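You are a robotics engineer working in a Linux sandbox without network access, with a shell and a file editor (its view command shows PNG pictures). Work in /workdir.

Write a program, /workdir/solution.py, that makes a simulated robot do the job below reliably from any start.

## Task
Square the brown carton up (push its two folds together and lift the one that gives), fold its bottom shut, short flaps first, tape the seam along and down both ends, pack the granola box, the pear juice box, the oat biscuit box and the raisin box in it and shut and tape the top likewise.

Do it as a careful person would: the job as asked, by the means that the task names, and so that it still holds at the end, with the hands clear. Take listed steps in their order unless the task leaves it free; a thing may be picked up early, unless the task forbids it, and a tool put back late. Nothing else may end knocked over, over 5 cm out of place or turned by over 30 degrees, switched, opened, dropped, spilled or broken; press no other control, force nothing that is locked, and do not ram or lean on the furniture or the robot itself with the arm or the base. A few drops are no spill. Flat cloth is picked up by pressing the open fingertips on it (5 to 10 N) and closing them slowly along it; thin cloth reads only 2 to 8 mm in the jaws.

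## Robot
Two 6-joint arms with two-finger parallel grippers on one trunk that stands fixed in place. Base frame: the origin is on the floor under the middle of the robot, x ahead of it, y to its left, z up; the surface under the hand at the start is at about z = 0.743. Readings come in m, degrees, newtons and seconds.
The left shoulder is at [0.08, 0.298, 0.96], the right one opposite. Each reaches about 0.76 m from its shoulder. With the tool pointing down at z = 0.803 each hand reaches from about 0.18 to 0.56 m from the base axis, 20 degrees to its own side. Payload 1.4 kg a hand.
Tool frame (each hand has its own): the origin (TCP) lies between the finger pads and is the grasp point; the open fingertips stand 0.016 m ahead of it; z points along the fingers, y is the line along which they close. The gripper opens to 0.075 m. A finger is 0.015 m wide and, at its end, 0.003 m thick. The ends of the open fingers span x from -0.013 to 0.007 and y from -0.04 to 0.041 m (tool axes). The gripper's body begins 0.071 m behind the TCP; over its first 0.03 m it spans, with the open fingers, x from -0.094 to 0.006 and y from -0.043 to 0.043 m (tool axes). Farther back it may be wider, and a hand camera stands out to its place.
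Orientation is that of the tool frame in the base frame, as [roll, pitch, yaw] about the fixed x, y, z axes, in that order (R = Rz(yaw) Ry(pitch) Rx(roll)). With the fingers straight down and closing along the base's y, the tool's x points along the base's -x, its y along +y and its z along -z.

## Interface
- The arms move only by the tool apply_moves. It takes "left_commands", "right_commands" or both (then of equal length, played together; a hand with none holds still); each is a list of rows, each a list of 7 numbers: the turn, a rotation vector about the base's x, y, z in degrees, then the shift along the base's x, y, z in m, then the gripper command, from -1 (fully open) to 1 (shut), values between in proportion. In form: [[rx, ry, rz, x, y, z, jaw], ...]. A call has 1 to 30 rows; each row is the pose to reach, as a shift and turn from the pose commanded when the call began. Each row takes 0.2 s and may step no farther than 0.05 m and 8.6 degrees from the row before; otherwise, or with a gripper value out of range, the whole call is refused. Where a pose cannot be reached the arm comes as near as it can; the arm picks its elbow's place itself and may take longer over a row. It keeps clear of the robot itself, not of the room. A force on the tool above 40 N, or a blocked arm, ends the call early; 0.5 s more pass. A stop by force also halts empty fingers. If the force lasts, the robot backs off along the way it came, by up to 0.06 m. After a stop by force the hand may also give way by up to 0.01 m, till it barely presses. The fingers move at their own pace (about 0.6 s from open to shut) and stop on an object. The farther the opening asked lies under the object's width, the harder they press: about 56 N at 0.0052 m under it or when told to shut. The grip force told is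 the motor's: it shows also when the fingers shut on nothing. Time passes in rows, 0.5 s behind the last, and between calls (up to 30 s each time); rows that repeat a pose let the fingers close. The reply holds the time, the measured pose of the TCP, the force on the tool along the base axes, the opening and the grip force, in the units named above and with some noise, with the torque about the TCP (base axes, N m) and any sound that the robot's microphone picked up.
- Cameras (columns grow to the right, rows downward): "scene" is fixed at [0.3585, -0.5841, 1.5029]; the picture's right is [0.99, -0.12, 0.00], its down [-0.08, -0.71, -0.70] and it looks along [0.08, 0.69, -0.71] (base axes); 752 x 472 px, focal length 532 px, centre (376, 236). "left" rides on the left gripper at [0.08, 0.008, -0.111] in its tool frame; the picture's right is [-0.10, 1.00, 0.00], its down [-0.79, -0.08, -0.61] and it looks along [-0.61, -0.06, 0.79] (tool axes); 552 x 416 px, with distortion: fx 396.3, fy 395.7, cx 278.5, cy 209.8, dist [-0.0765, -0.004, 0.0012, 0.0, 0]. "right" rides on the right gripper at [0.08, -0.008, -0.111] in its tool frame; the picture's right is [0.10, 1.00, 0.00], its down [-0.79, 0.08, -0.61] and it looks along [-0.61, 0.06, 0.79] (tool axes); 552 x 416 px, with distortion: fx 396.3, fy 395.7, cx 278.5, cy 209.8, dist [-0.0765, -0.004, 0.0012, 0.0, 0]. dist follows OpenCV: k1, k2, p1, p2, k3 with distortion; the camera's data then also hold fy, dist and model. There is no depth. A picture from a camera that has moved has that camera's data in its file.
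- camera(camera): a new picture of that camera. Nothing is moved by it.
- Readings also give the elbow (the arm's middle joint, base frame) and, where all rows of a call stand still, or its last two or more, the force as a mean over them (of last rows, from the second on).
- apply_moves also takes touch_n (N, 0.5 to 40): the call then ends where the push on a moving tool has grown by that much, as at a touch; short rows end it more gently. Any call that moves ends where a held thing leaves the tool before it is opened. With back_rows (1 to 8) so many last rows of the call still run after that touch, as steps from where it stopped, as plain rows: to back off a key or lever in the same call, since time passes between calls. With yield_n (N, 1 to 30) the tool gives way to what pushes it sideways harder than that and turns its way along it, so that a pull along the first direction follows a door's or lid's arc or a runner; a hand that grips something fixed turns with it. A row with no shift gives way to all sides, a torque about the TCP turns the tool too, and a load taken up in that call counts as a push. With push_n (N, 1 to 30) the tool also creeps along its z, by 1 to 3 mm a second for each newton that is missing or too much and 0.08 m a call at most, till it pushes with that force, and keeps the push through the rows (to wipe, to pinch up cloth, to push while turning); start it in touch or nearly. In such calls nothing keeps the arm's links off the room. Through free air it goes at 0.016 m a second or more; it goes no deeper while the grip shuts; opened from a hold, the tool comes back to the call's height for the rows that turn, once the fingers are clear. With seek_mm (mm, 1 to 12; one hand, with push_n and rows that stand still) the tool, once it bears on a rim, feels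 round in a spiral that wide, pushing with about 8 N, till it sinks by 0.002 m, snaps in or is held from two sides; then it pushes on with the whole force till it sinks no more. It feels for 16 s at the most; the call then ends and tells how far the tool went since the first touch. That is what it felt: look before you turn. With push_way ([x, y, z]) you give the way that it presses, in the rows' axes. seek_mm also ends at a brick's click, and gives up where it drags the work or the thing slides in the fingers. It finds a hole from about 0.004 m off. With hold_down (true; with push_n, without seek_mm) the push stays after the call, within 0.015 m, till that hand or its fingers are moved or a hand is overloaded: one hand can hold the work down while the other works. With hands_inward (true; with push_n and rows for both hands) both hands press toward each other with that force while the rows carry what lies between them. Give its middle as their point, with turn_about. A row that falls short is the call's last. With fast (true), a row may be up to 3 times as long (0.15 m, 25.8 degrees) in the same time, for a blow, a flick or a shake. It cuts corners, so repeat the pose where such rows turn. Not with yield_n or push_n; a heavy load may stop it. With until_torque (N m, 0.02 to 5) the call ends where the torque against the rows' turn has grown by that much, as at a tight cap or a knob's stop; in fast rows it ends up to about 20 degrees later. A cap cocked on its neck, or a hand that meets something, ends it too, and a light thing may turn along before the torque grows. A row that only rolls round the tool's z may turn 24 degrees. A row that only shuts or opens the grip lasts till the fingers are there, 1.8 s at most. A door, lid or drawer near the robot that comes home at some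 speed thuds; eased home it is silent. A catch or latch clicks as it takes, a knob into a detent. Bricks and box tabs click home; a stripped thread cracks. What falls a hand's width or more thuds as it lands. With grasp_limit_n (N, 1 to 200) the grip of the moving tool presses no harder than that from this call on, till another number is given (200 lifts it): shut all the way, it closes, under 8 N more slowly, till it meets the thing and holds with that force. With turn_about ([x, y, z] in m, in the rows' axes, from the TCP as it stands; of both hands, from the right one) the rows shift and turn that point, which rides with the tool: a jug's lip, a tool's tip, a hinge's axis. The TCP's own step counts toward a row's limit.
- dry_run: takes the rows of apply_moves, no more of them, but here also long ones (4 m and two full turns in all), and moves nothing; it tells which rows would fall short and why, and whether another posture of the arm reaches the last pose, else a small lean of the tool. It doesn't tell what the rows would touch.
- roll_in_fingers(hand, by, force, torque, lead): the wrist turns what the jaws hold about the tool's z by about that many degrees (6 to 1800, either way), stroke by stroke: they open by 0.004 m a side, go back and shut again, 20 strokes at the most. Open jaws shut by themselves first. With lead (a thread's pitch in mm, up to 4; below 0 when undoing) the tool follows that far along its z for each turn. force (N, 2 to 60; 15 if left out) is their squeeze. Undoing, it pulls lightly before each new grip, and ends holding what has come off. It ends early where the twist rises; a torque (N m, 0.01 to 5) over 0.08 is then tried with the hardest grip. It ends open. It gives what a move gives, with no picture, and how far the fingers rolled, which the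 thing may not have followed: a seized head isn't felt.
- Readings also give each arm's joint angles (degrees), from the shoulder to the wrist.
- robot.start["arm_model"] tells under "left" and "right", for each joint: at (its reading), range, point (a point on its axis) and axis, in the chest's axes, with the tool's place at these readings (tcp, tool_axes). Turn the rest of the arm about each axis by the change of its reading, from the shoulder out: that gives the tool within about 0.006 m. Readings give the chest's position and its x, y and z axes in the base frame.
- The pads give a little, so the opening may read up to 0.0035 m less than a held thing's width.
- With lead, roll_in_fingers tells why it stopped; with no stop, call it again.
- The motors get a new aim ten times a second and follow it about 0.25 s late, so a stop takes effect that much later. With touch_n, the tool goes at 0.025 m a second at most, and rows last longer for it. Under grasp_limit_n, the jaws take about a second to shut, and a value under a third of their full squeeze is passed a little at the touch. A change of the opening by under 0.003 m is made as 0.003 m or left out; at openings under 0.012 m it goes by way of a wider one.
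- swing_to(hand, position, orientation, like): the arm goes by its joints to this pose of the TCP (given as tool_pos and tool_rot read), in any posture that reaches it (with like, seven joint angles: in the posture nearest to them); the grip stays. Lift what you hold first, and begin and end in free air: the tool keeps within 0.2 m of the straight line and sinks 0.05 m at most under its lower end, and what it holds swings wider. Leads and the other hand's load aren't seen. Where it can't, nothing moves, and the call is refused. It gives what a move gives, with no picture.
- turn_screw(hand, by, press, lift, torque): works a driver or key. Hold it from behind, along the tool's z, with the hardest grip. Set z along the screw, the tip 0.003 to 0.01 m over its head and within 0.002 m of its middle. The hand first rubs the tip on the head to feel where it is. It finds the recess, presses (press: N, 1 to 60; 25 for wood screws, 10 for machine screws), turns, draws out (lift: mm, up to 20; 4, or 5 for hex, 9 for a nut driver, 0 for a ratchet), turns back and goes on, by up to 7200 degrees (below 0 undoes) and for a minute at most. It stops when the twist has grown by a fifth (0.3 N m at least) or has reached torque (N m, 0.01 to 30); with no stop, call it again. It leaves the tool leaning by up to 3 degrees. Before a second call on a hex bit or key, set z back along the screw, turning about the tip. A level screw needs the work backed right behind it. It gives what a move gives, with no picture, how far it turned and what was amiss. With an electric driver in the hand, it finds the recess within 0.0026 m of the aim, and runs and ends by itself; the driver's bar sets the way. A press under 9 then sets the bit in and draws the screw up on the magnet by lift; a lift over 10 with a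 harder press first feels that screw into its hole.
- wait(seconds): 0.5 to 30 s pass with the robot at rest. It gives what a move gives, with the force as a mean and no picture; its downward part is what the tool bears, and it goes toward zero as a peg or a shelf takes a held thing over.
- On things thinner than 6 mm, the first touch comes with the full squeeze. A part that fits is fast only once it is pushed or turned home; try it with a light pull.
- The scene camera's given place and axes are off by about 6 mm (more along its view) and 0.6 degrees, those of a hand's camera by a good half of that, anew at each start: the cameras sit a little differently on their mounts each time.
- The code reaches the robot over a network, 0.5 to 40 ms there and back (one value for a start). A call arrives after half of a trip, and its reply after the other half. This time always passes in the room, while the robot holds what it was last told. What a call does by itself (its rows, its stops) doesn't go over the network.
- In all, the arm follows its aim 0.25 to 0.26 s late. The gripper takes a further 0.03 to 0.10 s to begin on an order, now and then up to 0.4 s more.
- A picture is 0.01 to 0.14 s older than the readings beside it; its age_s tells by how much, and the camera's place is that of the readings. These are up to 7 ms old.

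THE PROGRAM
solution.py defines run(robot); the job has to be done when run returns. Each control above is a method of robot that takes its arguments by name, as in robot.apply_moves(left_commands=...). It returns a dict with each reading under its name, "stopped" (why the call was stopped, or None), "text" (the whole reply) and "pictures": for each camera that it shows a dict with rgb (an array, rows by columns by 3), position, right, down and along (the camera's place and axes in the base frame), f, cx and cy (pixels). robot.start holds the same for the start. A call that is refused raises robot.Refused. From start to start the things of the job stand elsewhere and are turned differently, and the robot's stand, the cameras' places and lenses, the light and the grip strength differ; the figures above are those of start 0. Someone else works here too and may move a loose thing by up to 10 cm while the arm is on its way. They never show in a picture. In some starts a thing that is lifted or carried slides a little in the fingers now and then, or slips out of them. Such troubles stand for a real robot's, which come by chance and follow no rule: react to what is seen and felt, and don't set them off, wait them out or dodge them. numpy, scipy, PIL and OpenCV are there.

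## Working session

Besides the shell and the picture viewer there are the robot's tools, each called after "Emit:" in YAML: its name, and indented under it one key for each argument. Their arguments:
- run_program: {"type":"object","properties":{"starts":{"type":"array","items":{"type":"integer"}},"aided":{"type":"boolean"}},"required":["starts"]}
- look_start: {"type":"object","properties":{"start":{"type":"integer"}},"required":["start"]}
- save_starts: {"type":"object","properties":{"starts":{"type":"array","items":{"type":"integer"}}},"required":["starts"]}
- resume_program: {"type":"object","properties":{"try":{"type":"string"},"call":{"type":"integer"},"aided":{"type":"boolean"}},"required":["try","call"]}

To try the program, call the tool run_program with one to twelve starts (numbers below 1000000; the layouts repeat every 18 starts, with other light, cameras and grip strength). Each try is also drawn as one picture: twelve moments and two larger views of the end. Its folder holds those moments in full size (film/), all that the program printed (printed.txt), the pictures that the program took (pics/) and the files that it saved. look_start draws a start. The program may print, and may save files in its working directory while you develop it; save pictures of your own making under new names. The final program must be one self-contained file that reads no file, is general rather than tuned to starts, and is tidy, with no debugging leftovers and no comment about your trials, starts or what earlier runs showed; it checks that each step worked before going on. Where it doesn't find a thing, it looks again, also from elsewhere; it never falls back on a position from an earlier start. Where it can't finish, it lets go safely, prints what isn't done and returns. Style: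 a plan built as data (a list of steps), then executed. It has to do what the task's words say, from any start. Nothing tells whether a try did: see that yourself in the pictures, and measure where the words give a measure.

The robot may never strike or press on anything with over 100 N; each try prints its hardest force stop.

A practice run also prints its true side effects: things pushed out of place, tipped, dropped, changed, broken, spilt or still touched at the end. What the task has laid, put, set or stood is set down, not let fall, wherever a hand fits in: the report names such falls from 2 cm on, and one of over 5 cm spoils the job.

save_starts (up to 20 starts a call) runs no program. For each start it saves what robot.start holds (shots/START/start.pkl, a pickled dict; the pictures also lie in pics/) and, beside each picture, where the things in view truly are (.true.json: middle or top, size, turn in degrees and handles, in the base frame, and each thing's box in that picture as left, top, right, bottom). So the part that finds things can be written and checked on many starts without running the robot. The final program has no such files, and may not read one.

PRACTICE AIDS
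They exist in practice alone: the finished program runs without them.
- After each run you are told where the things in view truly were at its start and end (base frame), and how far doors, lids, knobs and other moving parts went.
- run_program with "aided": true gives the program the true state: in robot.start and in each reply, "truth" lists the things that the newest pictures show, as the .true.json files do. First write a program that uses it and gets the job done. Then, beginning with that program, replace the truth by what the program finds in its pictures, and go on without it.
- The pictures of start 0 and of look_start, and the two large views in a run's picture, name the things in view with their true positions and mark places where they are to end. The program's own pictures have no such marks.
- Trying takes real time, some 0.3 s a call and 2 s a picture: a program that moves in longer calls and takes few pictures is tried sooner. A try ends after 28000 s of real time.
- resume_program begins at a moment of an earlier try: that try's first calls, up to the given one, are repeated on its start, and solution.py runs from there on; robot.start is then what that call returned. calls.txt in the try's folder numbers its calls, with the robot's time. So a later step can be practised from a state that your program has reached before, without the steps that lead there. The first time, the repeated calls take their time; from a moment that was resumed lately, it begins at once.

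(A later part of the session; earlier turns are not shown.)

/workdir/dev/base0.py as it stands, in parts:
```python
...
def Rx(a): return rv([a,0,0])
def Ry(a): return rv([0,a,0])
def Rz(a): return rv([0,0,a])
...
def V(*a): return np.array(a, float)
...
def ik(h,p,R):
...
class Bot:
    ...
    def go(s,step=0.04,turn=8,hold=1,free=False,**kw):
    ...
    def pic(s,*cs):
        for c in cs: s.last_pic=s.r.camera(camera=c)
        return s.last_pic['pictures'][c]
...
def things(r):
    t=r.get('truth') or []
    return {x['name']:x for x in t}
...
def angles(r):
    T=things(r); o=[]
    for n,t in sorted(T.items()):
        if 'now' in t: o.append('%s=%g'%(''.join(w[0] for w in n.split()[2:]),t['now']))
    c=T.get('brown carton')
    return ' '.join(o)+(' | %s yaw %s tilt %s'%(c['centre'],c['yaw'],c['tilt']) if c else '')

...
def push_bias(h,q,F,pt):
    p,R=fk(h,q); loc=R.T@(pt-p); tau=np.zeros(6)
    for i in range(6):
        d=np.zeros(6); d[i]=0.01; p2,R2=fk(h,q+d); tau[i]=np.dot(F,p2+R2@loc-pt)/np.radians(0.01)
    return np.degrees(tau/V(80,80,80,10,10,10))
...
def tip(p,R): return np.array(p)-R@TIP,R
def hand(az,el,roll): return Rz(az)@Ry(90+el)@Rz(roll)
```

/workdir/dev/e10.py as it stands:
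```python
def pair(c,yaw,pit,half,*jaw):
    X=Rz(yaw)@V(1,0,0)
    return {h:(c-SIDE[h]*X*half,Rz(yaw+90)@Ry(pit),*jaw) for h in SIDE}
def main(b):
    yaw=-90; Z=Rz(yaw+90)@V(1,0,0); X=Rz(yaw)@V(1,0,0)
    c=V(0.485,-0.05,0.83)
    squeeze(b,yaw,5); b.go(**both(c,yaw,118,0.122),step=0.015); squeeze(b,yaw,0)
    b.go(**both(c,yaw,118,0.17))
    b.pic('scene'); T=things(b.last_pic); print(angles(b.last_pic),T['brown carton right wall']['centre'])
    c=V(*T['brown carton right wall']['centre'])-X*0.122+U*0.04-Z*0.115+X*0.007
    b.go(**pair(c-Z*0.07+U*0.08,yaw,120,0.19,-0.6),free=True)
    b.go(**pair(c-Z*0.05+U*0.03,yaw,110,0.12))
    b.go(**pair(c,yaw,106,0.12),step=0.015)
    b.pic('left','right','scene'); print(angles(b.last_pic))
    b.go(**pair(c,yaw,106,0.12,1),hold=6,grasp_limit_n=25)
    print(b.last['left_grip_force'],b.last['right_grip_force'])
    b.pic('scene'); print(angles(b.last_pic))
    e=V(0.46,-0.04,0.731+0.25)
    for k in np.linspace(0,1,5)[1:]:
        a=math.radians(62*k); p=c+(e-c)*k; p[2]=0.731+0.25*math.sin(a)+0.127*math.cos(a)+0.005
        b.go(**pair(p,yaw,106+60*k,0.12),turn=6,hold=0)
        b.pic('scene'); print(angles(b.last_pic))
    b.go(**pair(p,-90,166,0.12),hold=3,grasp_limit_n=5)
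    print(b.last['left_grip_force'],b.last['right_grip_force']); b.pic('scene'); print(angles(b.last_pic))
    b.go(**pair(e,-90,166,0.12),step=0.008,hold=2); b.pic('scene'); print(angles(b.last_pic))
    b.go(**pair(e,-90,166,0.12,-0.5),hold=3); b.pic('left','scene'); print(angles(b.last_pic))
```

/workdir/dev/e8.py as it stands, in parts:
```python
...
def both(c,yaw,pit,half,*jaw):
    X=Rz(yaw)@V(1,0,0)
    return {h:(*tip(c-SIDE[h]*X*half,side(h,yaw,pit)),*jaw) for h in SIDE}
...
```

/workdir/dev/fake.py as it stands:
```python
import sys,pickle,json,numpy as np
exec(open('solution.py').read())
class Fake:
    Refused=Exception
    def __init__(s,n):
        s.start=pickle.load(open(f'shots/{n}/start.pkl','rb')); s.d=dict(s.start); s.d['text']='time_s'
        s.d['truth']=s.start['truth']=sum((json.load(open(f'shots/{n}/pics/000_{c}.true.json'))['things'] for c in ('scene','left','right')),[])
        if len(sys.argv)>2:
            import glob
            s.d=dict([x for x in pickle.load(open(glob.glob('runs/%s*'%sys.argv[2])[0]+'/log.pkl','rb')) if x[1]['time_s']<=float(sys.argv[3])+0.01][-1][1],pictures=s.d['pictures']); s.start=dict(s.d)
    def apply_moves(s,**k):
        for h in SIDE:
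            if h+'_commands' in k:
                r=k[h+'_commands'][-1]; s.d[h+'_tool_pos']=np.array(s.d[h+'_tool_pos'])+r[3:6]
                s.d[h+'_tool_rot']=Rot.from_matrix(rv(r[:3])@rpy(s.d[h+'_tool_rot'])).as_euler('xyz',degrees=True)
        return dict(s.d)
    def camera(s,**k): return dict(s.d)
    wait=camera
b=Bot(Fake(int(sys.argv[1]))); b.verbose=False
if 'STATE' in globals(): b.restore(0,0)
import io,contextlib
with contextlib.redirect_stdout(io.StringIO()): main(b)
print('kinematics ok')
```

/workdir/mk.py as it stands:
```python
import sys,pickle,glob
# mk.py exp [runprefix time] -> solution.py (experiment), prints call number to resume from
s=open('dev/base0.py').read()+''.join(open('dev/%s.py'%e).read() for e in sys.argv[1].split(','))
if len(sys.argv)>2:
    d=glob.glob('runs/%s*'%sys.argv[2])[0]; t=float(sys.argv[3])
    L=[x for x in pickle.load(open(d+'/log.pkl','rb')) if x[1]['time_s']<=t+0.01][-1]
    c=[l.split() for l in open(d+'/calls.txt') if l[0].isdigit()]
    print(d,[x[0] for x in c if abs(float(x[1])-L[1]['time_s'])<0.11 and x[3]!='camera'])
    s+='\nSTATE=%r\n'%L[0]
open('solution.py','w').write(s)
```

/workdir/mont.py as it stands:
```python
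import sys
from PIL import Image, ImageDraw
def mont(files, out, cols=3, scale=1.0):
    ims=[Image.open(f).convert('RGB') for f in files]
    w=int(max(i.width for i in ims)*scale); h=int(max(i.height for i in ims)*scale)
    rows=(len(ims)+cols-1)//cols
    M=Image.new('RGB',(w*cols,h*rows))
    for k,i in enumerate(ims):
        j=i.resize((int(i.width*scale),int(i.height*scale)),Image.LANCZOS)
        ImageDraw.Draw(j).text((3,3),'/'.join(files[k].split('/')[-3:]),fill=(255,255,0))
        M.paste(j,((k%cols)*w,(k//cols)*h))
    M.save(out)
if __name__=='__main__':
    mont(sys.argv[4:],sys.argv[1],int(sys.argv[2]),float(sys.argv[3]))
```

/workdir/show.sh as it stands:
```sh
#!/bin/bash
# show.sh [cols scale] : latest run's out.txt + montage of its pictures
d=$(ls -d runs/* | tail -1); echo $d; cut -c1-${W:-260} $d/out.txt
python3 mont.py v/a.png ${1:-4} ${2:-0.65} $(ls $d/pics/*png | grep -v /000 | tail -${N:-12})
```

```bash
cd /workdir && N=12 W=190 ./show.sh 4 0.5
```

```text
runs/020_start14
  t=58.0 l [0.474 0.085 0.835] err [-2.  1. -0.] lag [-1.5  0.3 -0.6 -1.1  0.3 -0.8] F [-2.9  5.   3.9] op 0.0747
  t=58.0 r [ 0.481 -0.19   0.837] err [ 5. -6.  2.] lag [ 1.8  0.3  0.5  1.9 -3.1  0. ] F [-2.3 -5.1  1.9] op 0.075
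  t=59.1 l [0.474 0.133 0.829] err [-1.  1. -6.] lag [-0.1 -0.6 -0.2 -0.1  0.4  0. ] F [ 2.4 -0.7 -4.2] op 0.075
  t=59.1 r [ 0.48  -0.236  0.836] err [ 5. -3.  2.] lag [ 0.3  0.1  0.5  0.5 -0.6 -0.4] F [-1.3  2.1 -1.4] op 0.075
bbf=-0 btf=-0 bw=100.2 fbf=0.2 lbf=1.4 ltf=-0 lw=79.8 rbf=-0 rtf=-0 rw=79.8 | [0.486, -0.049, 0.732] yaw -89.0 tilt 0 [0.488, -0.185, 0.818]
  t=63.3 l [0.304 0.12  0.939] err [1. 0. 1.] lag [-0.6  0.7 -0.6  1.1 -0.8 -0.5] F [ 2.1 -2.8  1.5] op 0.06
  t=63.3 r [ 0.303 -0.259  0.94 ] err [0. 1. 2.] lag [-0.   0.8 -0.3  0.4  0.2 -0.5] F [ 2.8 -0.1  1. ] op 0.06
   !! ["right hand out of reach, approached as far as the arm can: row 5 (row 5: the arm would meet the robot's body; short by 0.005 m and 1.0 degrees)"]
   resync left [ 0.0009 -0.0014  0.0016] []
   resync right [ 0.0003 -0.0001  0.    ] []
  t=66.3 l [0.324 0.051 0.884] err [ 1. -1.  2.] lag [ 0.  -0.1 -0.   0.8  0.3  0.1] F [-0.2  0.5 -0.1] op 0.06
  t=66.3 r [ 0.323 -0.193  0.888] err [ 0. -0.  0.] lag [ 0.1 -0.1  0.   0.1  0.1  0.1] F [-0.3 -0.1 -1.3] op 0.06
  t=67.8 l [0.372 0.05  0.858] err [-1.  0. -0.] lag [ 0.1  0.3  0.  -0.8 -0.   0.3] F [-3.7  2.2  1.1] op 0.06
  t=67.8 r [ 0.375 -0.192  0.857] err [ 2. -2. -1.] lag [ 0.8  0.2  0.3 -0.8  0.8  0.1] F [-2.9 -0.1  3. ] op 0.06
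bbf=1.2 btf=0 bw=143.4 fbf=0.6 lbf=1.1 ltf=-0 lw=36.6 rbf=0 rtf=0 rw=36.6
  t=72.9 l [0.373 0.049 0.859] err [-0. -1.  1.] lag [ 0.1  0.3  0.3 -0.8  0.  -0.1] F [-2.2  1.3  1.7] op 0.0
  t=72.9 r [ 0.377 -0.19   0.859] err [4. 0. 1.] lag [ 0.8  0.1  0.6 -0.6  1.   0.1] F [-2.7 -0.9  1.4] op 0.0
0.2 31.8
bbf=1.2 btf=0 bw=142.4 fbf=0.6 lbf=1.1 ltf=-0 lw=37.6 rbf=0 rtf=0 rw=37.6
  t=74.5 l [0.397 0.056 0.926] err [ 2. -2.  1.] lag [-0.1 -0.1 -0.3  1.4 -0.1 -0.3] F [-1.7  0.  -2.5] op 0.0
  t=74.5 r [ 0.399 -0.18   0.932] err [4. 3. 7.] lag [-0.1  0.2  0.6  0.7 -0.   0.2] F [-0.6  1.  -2.4] op 0.0
bbf=1.2 btf=0 bw=140 fbf=0.6 lbf=1.1 ltf=-0 lw=40 rbf=0 rtf=0 rw=40
  t=75.9 l [0.422 0.062 0.977] err [ 5. -3.  4.] lag [ 0.2  0.5 -1.   3.   0.8 -0.1] F [-3.8  2.8 -0.8] op 0.0
  t=75.9 r [ 0.428 -0.172  0.981] err [11.  3.  7.] lag [ 0.1 -0.3  0.5  2.7 -0.3  0.4] F [-2.6 -0.2  0. ] op 0.0
bbf=1.2 btf=0 bw=140 fbf=0.6 lbf=1.1 ltf=-0 lw=40 rbf=0 rtf=0 rw=40
  t=77.3 l [0.445 0.07  1.009] err [ 7. -2.  4.] lag [ 0.   0.5 -0.5  2.3  0.7 -0. ] F [-4.1  2.3 -2. ] op 0.0
  t=77.3 r [ 0.445 -0.167  1.006] err [7. 1. 1.] lag [ 0.   0.5 -1.   2.6 -0.5  0.2] F [-3.5  0.  -2.3] op 0.0
bbf=1.2 btf=0 bw=140 fbf=0.6 lbf=1.1 ltf=-0 lw=40 rbf=0 rtf=0 rw=40
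Traceback (most recent call last):
  File "solution.py", line 161, in run
    try: main(b)
         ~~~~^^^
  File "solution.py", line 218, in main
    b.go(**pair(p,yaw,106+60*k,0.12),turn=6,hold=0)
    ~~~~^^^^^^^^^^^^^^^^^^^^^^^^^^^^^^^^^^^^^^^^^^^
  File "solution.py", line 124, in go
    else: P={h:[s.solve(h,x) for x in lin(s.aim(h),G[h],1,180,n)] for h in G}
                ~~~~~~~^^^^^
  File "solution.py", line 110, in solve
    if m<2: raise RuntimeError('out of reach %s %s %s %.0f'%(h,pose[0],q.round(0),m))
            ^^^^^^^^^^^^^^^^^^^^^^^^^^^^^^^^^^^^^^^^^^^^^^^^^^^^^^^^^^^^^^^^^^^^^^^^^
RuntimeError: out of reach left [0.46   0.08   1.0164] [-29.  55.  14.  99.  -7. -28.] -11
```

View /workdir/v/a.png

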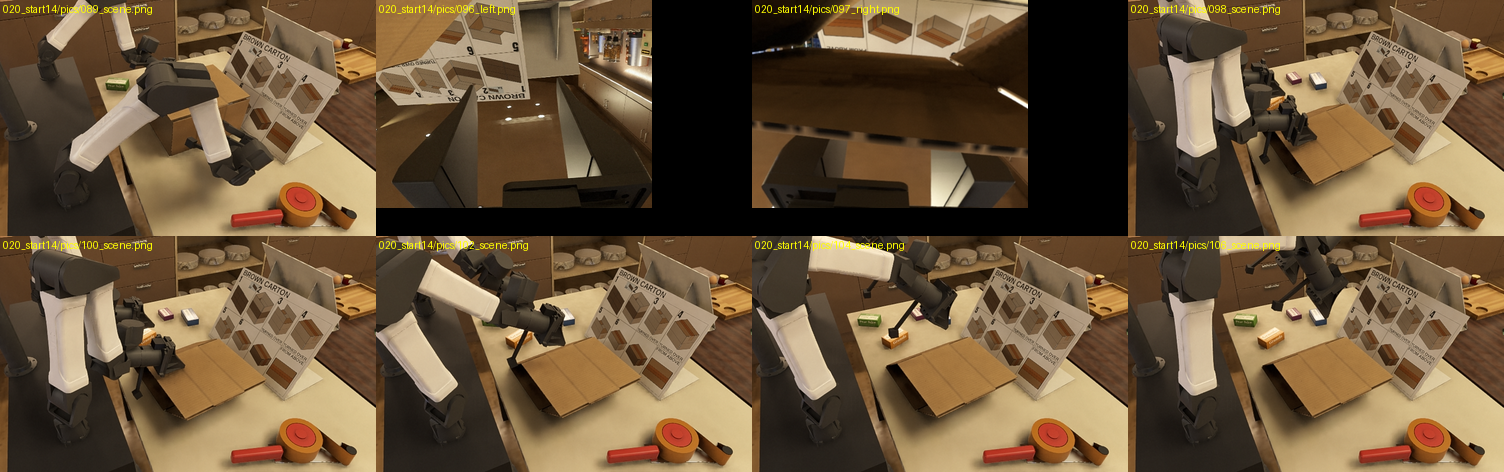

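```bash
cd /workdir && ls runs/020_start14/film; python3 mont.py v/a.png 3 0.6 $(ls runs/020_start14/film/*png | tail -6)
```

```text
00_45s.png
01_51s.png
02_56s.png
03_59s.png
04_65s.png
05_68s.png
06_68s.png
07_73s.png
08_75s.png
09_76s.png
10_77s.png
11_77s.png
```

View /workdir/v/a.png

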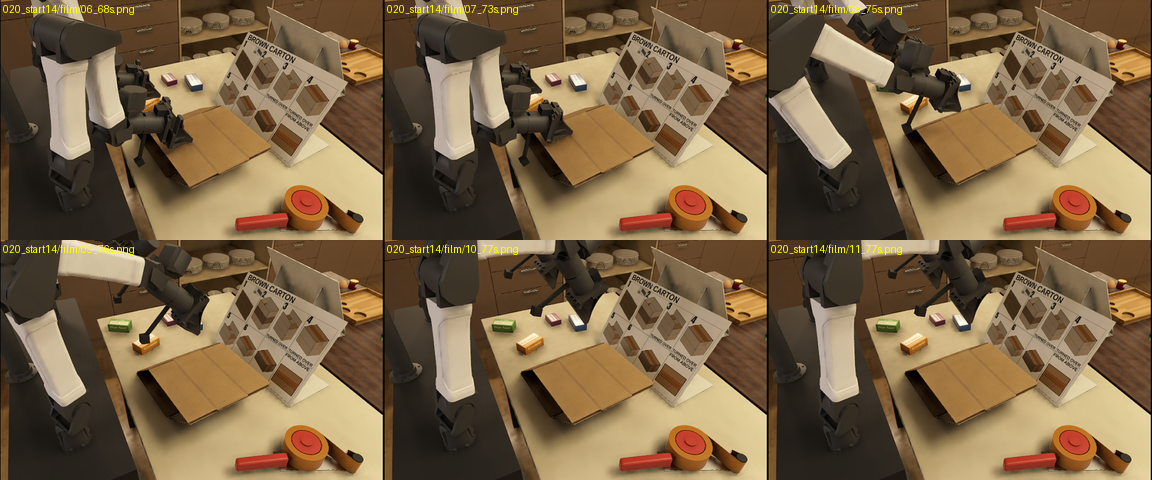

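```bash
cd /workdir && python3 - <<'EOF'
s=open('dev/e10.py').read()
a=s.index("    c=V(0.485"); e=s.index("    b.pic('scene'); T=")
s=s[:a]+s[e:]
s=s.replace("""    b.go(**pair(c-Z*0.07+U*0.08,yaw,120,0.19,-0.6),free=True)
    b.go(**pair(c-Z*0.05+U*0.03,yaw,110,0.12))
""","""    b.go(**both(V(0.46,-0.05,0.88),yaw,118,0.25))
    b.go(**pair(c-Z*0.03+U*0.06,yaw,112,0.25,-0.6))
    b.go(**pair(c-Z*0.045+U*0.035,yaw,106,0.2))
    b.go(**pair(c-Z*0.043+U*0.025,yaw,104,0.12))
""").replace("106,0.12","104,0.12").replace("106+60","104+59").replace("166","163").replace("e=V(0.46","e=V(0.42")
s=s.replace("    c=V(*T['brown carton right wall']['centre'])","    c=V(0.488,-0.185,0.818)").replace(",T['brown carton right wall']['centre'])",")")
open('dev/e10.py','w').write(s)
EOF
python3 mk.py e8,e10 020 59.1;  python3 dev/fake.py 14 020 59.1
```

```text
runs/020_start14 ['73']Traceback (most recent call last):
  File "/workdir/dev/fake.py", line 22, in <module>
    with contextlib.redirect_stdout(io.StringIO()): main(b)
                                                    ~~~~^^^
  File "<string>", line 207, in main
  File "<string>", line 124, in go
  File "<string>", line 110, in solve
RuntimeError: out of reach right [ 0.3355 -0.295   0.9055] [  2. -40. 177. -28.   2.   1.] -2
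```

```bash
cd /workdir && sed -i 's/c-Z\*0.03+U\*0.06,yaw,112,0.25/c+Z*0.01+U*0.06,yaw,116,0.22/; s/c-Z\*0.045+U\*0.035,yaw,106,0.2)/c-Z*0.042+U*0.04,yaw,110,0.17)/' dev/e10.py; python3 mk.py e8,e10 020 59.1;  python3 dev/fake.py 14 020 59.1
```

```text
runs/020_start14 ['73']Traceback (most recent call last):
  File "/workdir/dev/fake.py", line 22, in <module>
    with contextlib.redirect_stdout(io.StringIO()): main(b)
                                                    ~~~~^^^
  File "<string>", line 207, in main
  File "<string>", line 124, in go
  File "<string>", line 110, in solve
RuntimeError: out of reach right [ 0.331 -0.24   0.898] [ 25. -33. 175. -31.  23.   9.] -0
```

```bash
cd /workdir && cat > dev/e11.py <<'EOF'
U=V(0,0,1)
def main(b):
    t=things(b.last)['brown carton']; c=V(*t['centre'][:2],t['foot_top_z'][0]); yaw=t['yaw']; X=Rz(yaw)@V(1,0,0); Z=Rz(yaw+90)@V(1,0,0)
    h='right'
    def z(): b.pic('scene'); T=things(b.last_pic); return [(k[13:],T[k]['centre']) for k in T if k.endswith(('left wall','back wall'))]
    p=c+X*0.085+U*0.012
    def drag(R,jaw,F,d):
        b.verbose=False
        b.go(right=(*tip(p+U*0.06,R),jaw),free=True); b.go(right=tip(p,R),step=0.02)
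        b.bias[h]=push_bias(h,b.want[h],-U*F,p); b.go(right=(None,),hold=3); print(F,z())
        b.verbose=True
        for k in (0.5,1,0.5,0): b.go(right=tip(p+d*k,R),step=0.006,hold=3); print(z())
        b.bias[h]*=0; b.verbose=False; b.go(right=tip(p+U*0.06,R))
    drag(Ry(180),1,10,-X*0.05)
    drag(Ry(180),-1,10,-X*0.05)
    q=c-X*0.07+U*0.01
    b.go(left=(*tip(q+U*0.06,hand(-60,50,0)),-1),free=True); b.go(left=tip(q,hand(-60,50,0)),step=0.02)
    b.bias['left']=push_bias('left',b.want['left'],-U*28,q); b.go(left=(None,),hold=3)
    p=c+X*0.2+U*0.012
    drag(Ry(180),1,8,X*0.06)
    drag(Ry(130),1,8,X*0.06)
EOF
python3 mk.py e11;  python3 dev/fake.py 14
```

```text
kinematics ok
```

Emit:
run_program:
  starts: [14]
  aided: true

```text
start 14: the program ran to its end; ended at 68 s after 56 calls; force stops 0; side effects: bp carton back is still touched; bp carton left is still touched; picture: runs/021_start14/film.png
truly, at the start (base frame, m): brown carton middle [0.406, -0.132, 0.732], turned -104.0 degrees; granola box middle [0.365, 0.134, 0.749], turned 25.0 degrees; brown carton inside top [0.362, -0.121, 0.819], turned -104.0 degrees; pear juice box middle [0.308, 0.313, 0.749], turned 147.0 degrees; oat biscuit box middle [0.606, 0.206, 0.746], turned 83.0 degrees; raisin box middle [0.521, 0.278, 0.743], turned 93.0 degrees; brown carton left bottom flap middle [0.327, -0.076, 0.739], turned to 0.0 degrees (shut 90.0, open 0.0); brown carton front bottom flap middle [0.315, -0.109, 0.732], turned to 0.0 degrees (shut 90.0, open 0.0); brown carton left wall middle [0.414, -0.098, 0.739], turned to 2.0 degrees (shut 90.0, open 0.0); brown carton back bottom flap middle [0.272, -0.274, 0.742], turned to 0.0 degrees (shut 90.0, open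 0.0); brown carton right bottom flap middle [0.267, -0.309, 0.735], turned to -0.0 degrees (shut 90.0, open 0.0); brown carton back wall middle [0.363, -0.297, 0.742], turned to 178.0 degrees (shut 90.0, open 0.0); brown carton left top flap middle [0.502, -0.121, 0.739], turned to 0.0 degrees (shut 90.0, open 0.0); brown carton front top flap middle [0.497, -0.156, 0.732], turned to 0.0 degrees (shut 90.0, open 0.0); brown carton right wall middle [0.355, -0.331, 0.735], turned to 2.0 degrees (shut 90.0, open 0.0); brown carton back top flap middle [0.454, -0.32, 0.742], turned to 0.0 degrees (shut 90.0, open 0.0)
truly, at the end (base frame, m): granola box middle [0.365, 0.134, 0.749], turned 25.0 degrees; brown carton inside top [0.375, -0.1, 0.819], turned -105.0 degrees; pear juice box middle [0.308, 0.313, 0.749], turned 147.0 degrees; oat biscuit box middle [0.606, 0.206, 0.746], turned 83.0 degrees; raisin box middle [0.521, 0.278, 0.743], turned 93.0 degrees; brown carton left wall middle [0.427, -0.078, 0.739], turned to 2.1 degrees (shut 90.0, open 0.0); brown carton right wall middle [0.364, -0.309, 0.735], turned to 2.0 degrees (shut 90.0, open 0.0); brown carton back wall middle [0.373, -0.275, 0.742], turned to 178.0 degrees (shut 90.0, open 0.0); brown carton left bottom flap middle [0.34, -0.054, 0.739], turned to 0.0 degrees (shut 90.0, open 0.0); brown carton right bottom flap middle [0.277, -0.286, 0.735], turned to -0.0 degrees (shut 90.0, open 0.0); brown carton back bottom flap middle [0.282, -0.251, 0.742], turned to 0.0 degrees (shut 90.0, open 0.0); brown carton right top flap middle [0.45, -0.333, 0.735], turned to -0.0 degrees (shut 90.0, open 0.0); brown carton left top flap middle [0.514, -0.101, 0.739], turned to 0.0 degrees (shut 90.0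, open 0.0); brown carton back top flap middle [0.463, -0.3, 0.742], turned to 0.0 degrees (shut 90.0, open 0.0); brown carton front top flap middle [0.508, -0.136, 0.732], turned to 0.0 degrees (shut 90.0, open 0.0); red tape gun middle [0.546, -0.501, 0.76], turned -19.0 degrees
truly, parts that move: brown carton left bottom flap turns from 90 (shut) to 0 (open) degrees: 0 at the start, 0 to 0 on the way, 0 at the end; brown carton front bottom flap turns from 90 (shut) to 0 (open) degrees: 0 at the start, 0 to 0 on the way, 0 at the end; brown carton left wall turns from 90 (shut) to 0 (open) degrees: 2 at the start, 2 to 2.1 on the way, 2.1 at the end; brown carton back bottom flap turns from 90 (shut) to 0 (open) degrees: 0 at the start, 0 to 0 on the way, 0 at the end; brown carton right bottom flap turns from 90 (shut) to 0 (open) degrees: -0 at the start, -0 to -0 on the way, -0 at the end; brown carton back wall turns from 90 (shut) to 0 (open) degrees: 178 at the start, 178 to 178 on the way, 178 at the end; brown carton left top flap turns from 90 (shut) to 0 (open) degrees: 0 at the start, 0 to 0 on the way, 0 at the end; brown carton front top flap turns from 90 (shut) to 0 (open) degrees: 0 at the start, 0 to 0 on the way, 0 at the end
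```

```bash
cd /workdir && N=1 W=190 ./show.sh 4 0.5
```

```text
runs/021_start14
10 [('back wall', [0.363, -0.297, 0.742]), ('left wall', [0.414, -0.098, 0.739])]
  t=7.2 r [ 0.377 -0.209  0.758] err [-11. -19.  -1.] lag [ 0.7  1.7  0.9 -5.3 -3.1  0.9] F [-4.3 -5.9 11. ] op 0.0
[('back wall', [0.363, -0.297, 0.742]), ('left wall', [0.414, -0.098, 0.739])]
  t=9.3 r [ 0.381 -0.191  0.758] err [-13. -25.  -1.] lag [ 0.8  1.7  0.8 -6.3 -4.2  0.8] F [-2.8 -5.3  9.5] op 0.0
[('back wall', [0.368, -0.28, 0.742]), ('left wall', [0.418, -0.082, 0.739])]
  t=11.5 r [ 0.382 -0.196  0.758] err [-7. -6. -1.] lag [-0.1  2.4  0.4 -3.2 -0.9  0.1] F [2.7 1.9 9.1] op 0.0
[('back wall', [0.368, -0.28, 0.742]), ('left wall', [0.418, -0.082, 0.739])]
  t=13.7 r [ 0.381 -0.2    0.758] err [-1. 14. -1.] lag [-1.   2.6  0.3 -0.6  3.1 -0.9] F [1.3 5.9 8. ] op 0.0
[('back wall', [0.368, -0.28, 0.742]), ('left wall', [0.418, -0.082, 0.739])]
10 [('back wall', [0.367, -0.282, 0.742]), ('left wall', [0.418, -0.084, 0.739])]
  t=21.2 r [ 0.379 -0.206  0.76 ] err [-10. -16.   1.] lag [ 0.9  2.   1.1 -5.4 -1.5  1.2] F [-3.4 -4.5  9.9] op 0.0745
[('back wall', [0.369, -0.277, 0.742]), ('left wall', [0.419, -0.079, 0.739])]
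  t=23.4 r [ 0.384 -0.184  0.761] err [-11. -19.   2.] lag [ 1.   2.1  1.1 -5.9 -1.8  1.4] F [-4.7 -5.3 11.4] op 0.0745
[('back wall', [0.373, -0.258, 0.742]), ('left wall', [0.424, -0.059, 0.739])]
  t=25.5 r [ 0.384 -0.19   0.758] err [-4. -0. -1.] lag [ 0.   2.4  0.4 -2.3  1.   0.3] F [2.8 0.9 9.8] op 0.075
[('back wall', [0.373, -0.258, 0.742]), ('left wall', [0.424, -0.059, 0.739])]
  t=27.7 r [ 0.383 -0.204  0.758] err [ 1. 11. -0.] lag [-0.8  2.4  0.7 -1.1  2.  -1.3] F [2.1 3.9 9.3] op 0.075
[('back wall', [0.372, -0.269, 0.741]), ('left wall', [0.425, -0.071, 0.743])]
8 [('left wall', [0.427, -0.077, 0.739]), ('back wall', [0.373, -0.275, 0.742])]
  t=43.3 r [ 0.348 -0.337  0.758] err [ 1. 18. -0.] lag [-1.   1.9  0.1 -1.4  4.  -1.2] F [3.8 5.5 6.6] op 0.0
[('left wall', [0.427, -0.077, 0.739]), ('back wall', [0.373, -0.275, 0.742])]
  t=45.5 r [ 0.344 -0.362  0.759] err [ 4. 22. -0.] lag [-1.   1.9  0.2 -1.5  5.4 -1.4] F [3.5 3.8 6.2] op 0.0
[('left wall', [0.427, -0.078, 0.739]), ('back wall', [0.373, -0.275, 0.742])]
  t=47.6 r [ 0.345 -0.356  0.758] err [-3. -1. -0.] lag [ 0.2  2.  -0.  -1.3 -0.3  0. ] F [-3.6 -0.1  6.7] op 0.0
[('left wall', [0.427, -0.078, 0.739]), ('back wall', [0.373, -0.275, 0.742])]
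  t=50.0 r [ 0.348 -0.345  0.758] err [ -7. -19.  -1.] lag [ 1.   1.1  0.9 -2.8 -4.7  0.9] F [-3.7 -3.4  6. ] op 0.0
[('left wall', [0.427, -0.078, 0.739]), ('back wall', [0.373, -0.275, 0.742])]
8 [('left wall', [0.427, -0.078, 0.739]), ('back wall', [0.373, -0.275, 0.742])]
  t=59.8 r [ 0.351 -0.357  0.761] err [14. -2. 10.] lag [ 0.2  2.6  1.9  8.6  1.8 -0. ] F [-0.7  1.   6.4] op 0.0
[('left wall', [0.427, -0.078, 0.739]), ('back wall', [0.373, -0.275, 0.742])]
  t=61.9 r [ 0.343 -0.386  0.761] err [14. -2. 10.] lag [ 0.1  2.6  1.9  8.6  2.3 -0.2] F [0.3 2.1 7.1] op 0.0
[('left wall', [0.427, -0.078, 0.739]), ('back wall', [0.373, -0.275, 0.742])]
  t=64.1 r [ 0.343 -0.354  0.759] err [7. 1. 8.] lag [0.3 2.4 0.6 9.5 2.  0.1] F [ 0.6 -1.9 12.4] op 0.0
[('left wall', [0.427, -0.078, 0.739]), ('back wall', [0.373, -0.275, 0.742])]
  t=66.5 r [ 0.352 -0.327  0.76 ] err [ 9. -1.  9.] lag [ 0.4  2.1  0.6 10.4  1.3  0. ] F [ 0.1 -1.5 11.5] op 0.0
[('left wall', [0.427, -0.078, 0.739]), ('back wall', [0.373, -0.275, 0.742])]
   !! ["right hand out of reach, approached as far as the arm can: row 1 (row 1: the arm would meet the robot's body; short by 0.022 m and 0.0 degrees)"]
   resync right [ 0.0008 -0.0002  0.0016] []
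```

```bash
cd /workdir
cat > /tmp/q.py <<'EOF'
import sys; sys.path.insert(0,'/workdir/dev')
from base0 import *
xs=(0.26,0.30,0.34,0.38,0.42,0.46,0.50,0.54)
for y in (0,-0.1):
 for az in (20,40,55):
  for roll in (90,-90):
   print('y',y,'az',az,'roll',roll,*['%7.2f'%x for x in xs])
   for z in (0.91,0.99):
    o=[]
    for x in xs:
        ok=[p for p in range(60,260,2) if ik('right',V(x,y,z),Ry(p)@Rx(-az)@Rz(roll))[1]>4]
        o.append('%3d-%3d'%(min(ok),max(ok)) if ok else '   -   ')
    print('              %.2f'%z,*o)
EOF
python3 /tmp/q.py
```

```text
y 0 az 20 roll 90    0.26    0.30    0.34    0.38    0.42    0.46    0.50    0.54
              0.91 100-106 102-110 100-116 100-122  98-128  94-136  92-146  88-162
              0.99  90-106  90-110  90-116  88-122  86-128  84-136  82-146  78-162
y 0 az 20 roll -90    0.26    0.30    0.34    0.38    0.42    0.46    0.50    0.54
              0.91  96-220  96-214  96-206  94-198  94-192  92-184  88-174  84-166
              0.99  88-204  88-198  88-192  86-186  84-180  82-172  80-164  78-156
y 0 az 40 roll 90    0.26    0.30    0.34    0.38    0.42    0.46    0.50    0.54
              0.91 114-118 108-124 106-130 102-136  98-144  94-152  90-164  84-188
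              0.99  94-118  90-124  88-130  86-136  84-144  82-152  78-164  74-180
y 0 az 40 roll -90    0.26    0.30    0.34    0.38    0.42    0.46    0.50    0.54
              0.91 102-242 102-234 102-226 100-216  98-208  94-198  92-188  86-176
              0.99  90-230  90-220  88-212  88-204  86-196  84-188  80-178  76-168
y 0 az 55 roll 90    0.26    0.30    0.34    0.38    0.42    0.46    0.50    0.54
              0.91 118-124 114-128 108-134 102-138  96-144  90-148  84-156  76-162
              0.99  90-124  88-128  86-134  84-138  80-144  76-148  70-156  64-162
y 0 az 55 roll -90    0.26    0.30    0.34    0.38    0.42    0.46    0.50    0.54
              0.91 110-258 108-252 106-244 104-236 100-226  96-214  92-200  86-188
              0.99  90-254  90-246  88-236  88-224  84-214  82-204  78-190  74-178
y -0.1 az 20 roll 90    0.26    0.30    0.34    0.38    0.42    0.46    0.50    0.54
              0.91 198-224 124-218 116-212 104-208 102-202 100-196  96-190  92-182
              0.99 108-204 106-200 100-196  90-194  90-190  88-184  86-180  82-174
y -0.1 az 20 roll -90    0.26    0.30    0.34    0.38    0.42    0.46    0.50    0.54
              0.91 106-220 102-214 102-208 100-202 100-196  98-190  94-184  92-176
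              0.99  94-202  90-198  90-192  90-188  88-184  88-180  86-174  82-166
y -0.1 az 40 roll 90    0.26    0.30    0.34    0.38    0.42    0.46    0.50    0.54
              0.91 142-236 130-230 108-224 106-218 102-212  98-206  94-198  88-190
              0.99 116-218 108-214  92-210  90-204  88-200  84-194  82-188  78-182
y -0.1 az 40 roll -90    0.26    0.30    0.34    0.38    0.42    0.46    0.50    0.54
              0.91 128-230 124-224 114-218 106-212 104-206 100-200  96-192  92-184
              0.99 108-214 104-210  98-204  90-200  90-194  88-188  86-182  82-174
y -0.1 az 55 roll 90    0.26    0.30    0.34    0.38    0.42    0.46    0.50    0.54
              0.91 144-248 118-240 110-234 104-228 100-220  94-214  88-206  82-198
              0.99 118-228  98-224  90-220  88-214  84-208  80-202  76-196  72-188
y -0.1 az 55 roll -90    0.26    0.30    0.34    0.38    0.42    0.46    0.50    0.54
              0.91 140-240 132-234 120-226 108-220 104-214 100-206  96-198  92-190
              0.99 114-226 110-220 102-214  90-208  88-202  86-196  84-188  80-180
```

```bash
cd /workdir && cat > dev/e10.py <<'EOF'
def main(b):
    def R(p): return Ry(p)@Rx(-30)@Rz(-90)
    c=V(0.487-0.115,-0.05,0.905)
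    b.go(**both(V(0.46,-0.05,0.97),-90,118,0.23))
    b.go(right=(c+V(-0.03,-0.05,0.08),R(100),-0.6),left=(V(0.3,0.4,0.98),Rz(-30)@Ry(150)))
    b.go(right=(c+V(-0.055,-0.01,0.04),R(102)))
    b.go(right=(c+V(-0.05,-0.0,0.004),R(104)))
    b.go(right=(c,R(101)),step=0.015)
    b.pic('right','scene'); print(angles(b.last_pic))
    b.go(right=(c,R(101),1),hold=3)
    print(b.last['right_grip_force'])
    b.pic('scene'); print(angles(b.last_pic))
    e=V(0.475,-0.01,0.731+0.25)
    for k in np.linspace(0,1,5)[1:]:
        a=math.radians(70*k); p=c+(e-c)*k*k; p[2]=0.731+0.25*math.sin(a)+0.174*math.cos(a)
        b.go(right=(p,R(101+70*k)),turn=6,hold=0)
        b.pic('scene'); print(angles(b.last_pic))
    b.go(right=(e+V(0.02,0,0),R(171)),step=0.008,hold=2); b.pic('scene'); print(angles(b.last_pic))
    b.go(right=(None,None,-0.5),hold=3); b.pic('left','scene'); print(angles(b.last_pic))
    b.go(right=(e+V(0.0,-0.05,0.06),R(160))); b.pic('scene'); print(angles(b.last_pic))
EOF
python3 mk.py e8,e10 020 59.1;  python3 dev/fake.py 14 020 59.1 2>&1 | tail -1
```

```text
runs/020_start14 ['73']
RuntimeError: out of reach right [ 0.4248 -0.2466  0.9774] [-19.  26. 143. -63. -78. 137.] -19
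```

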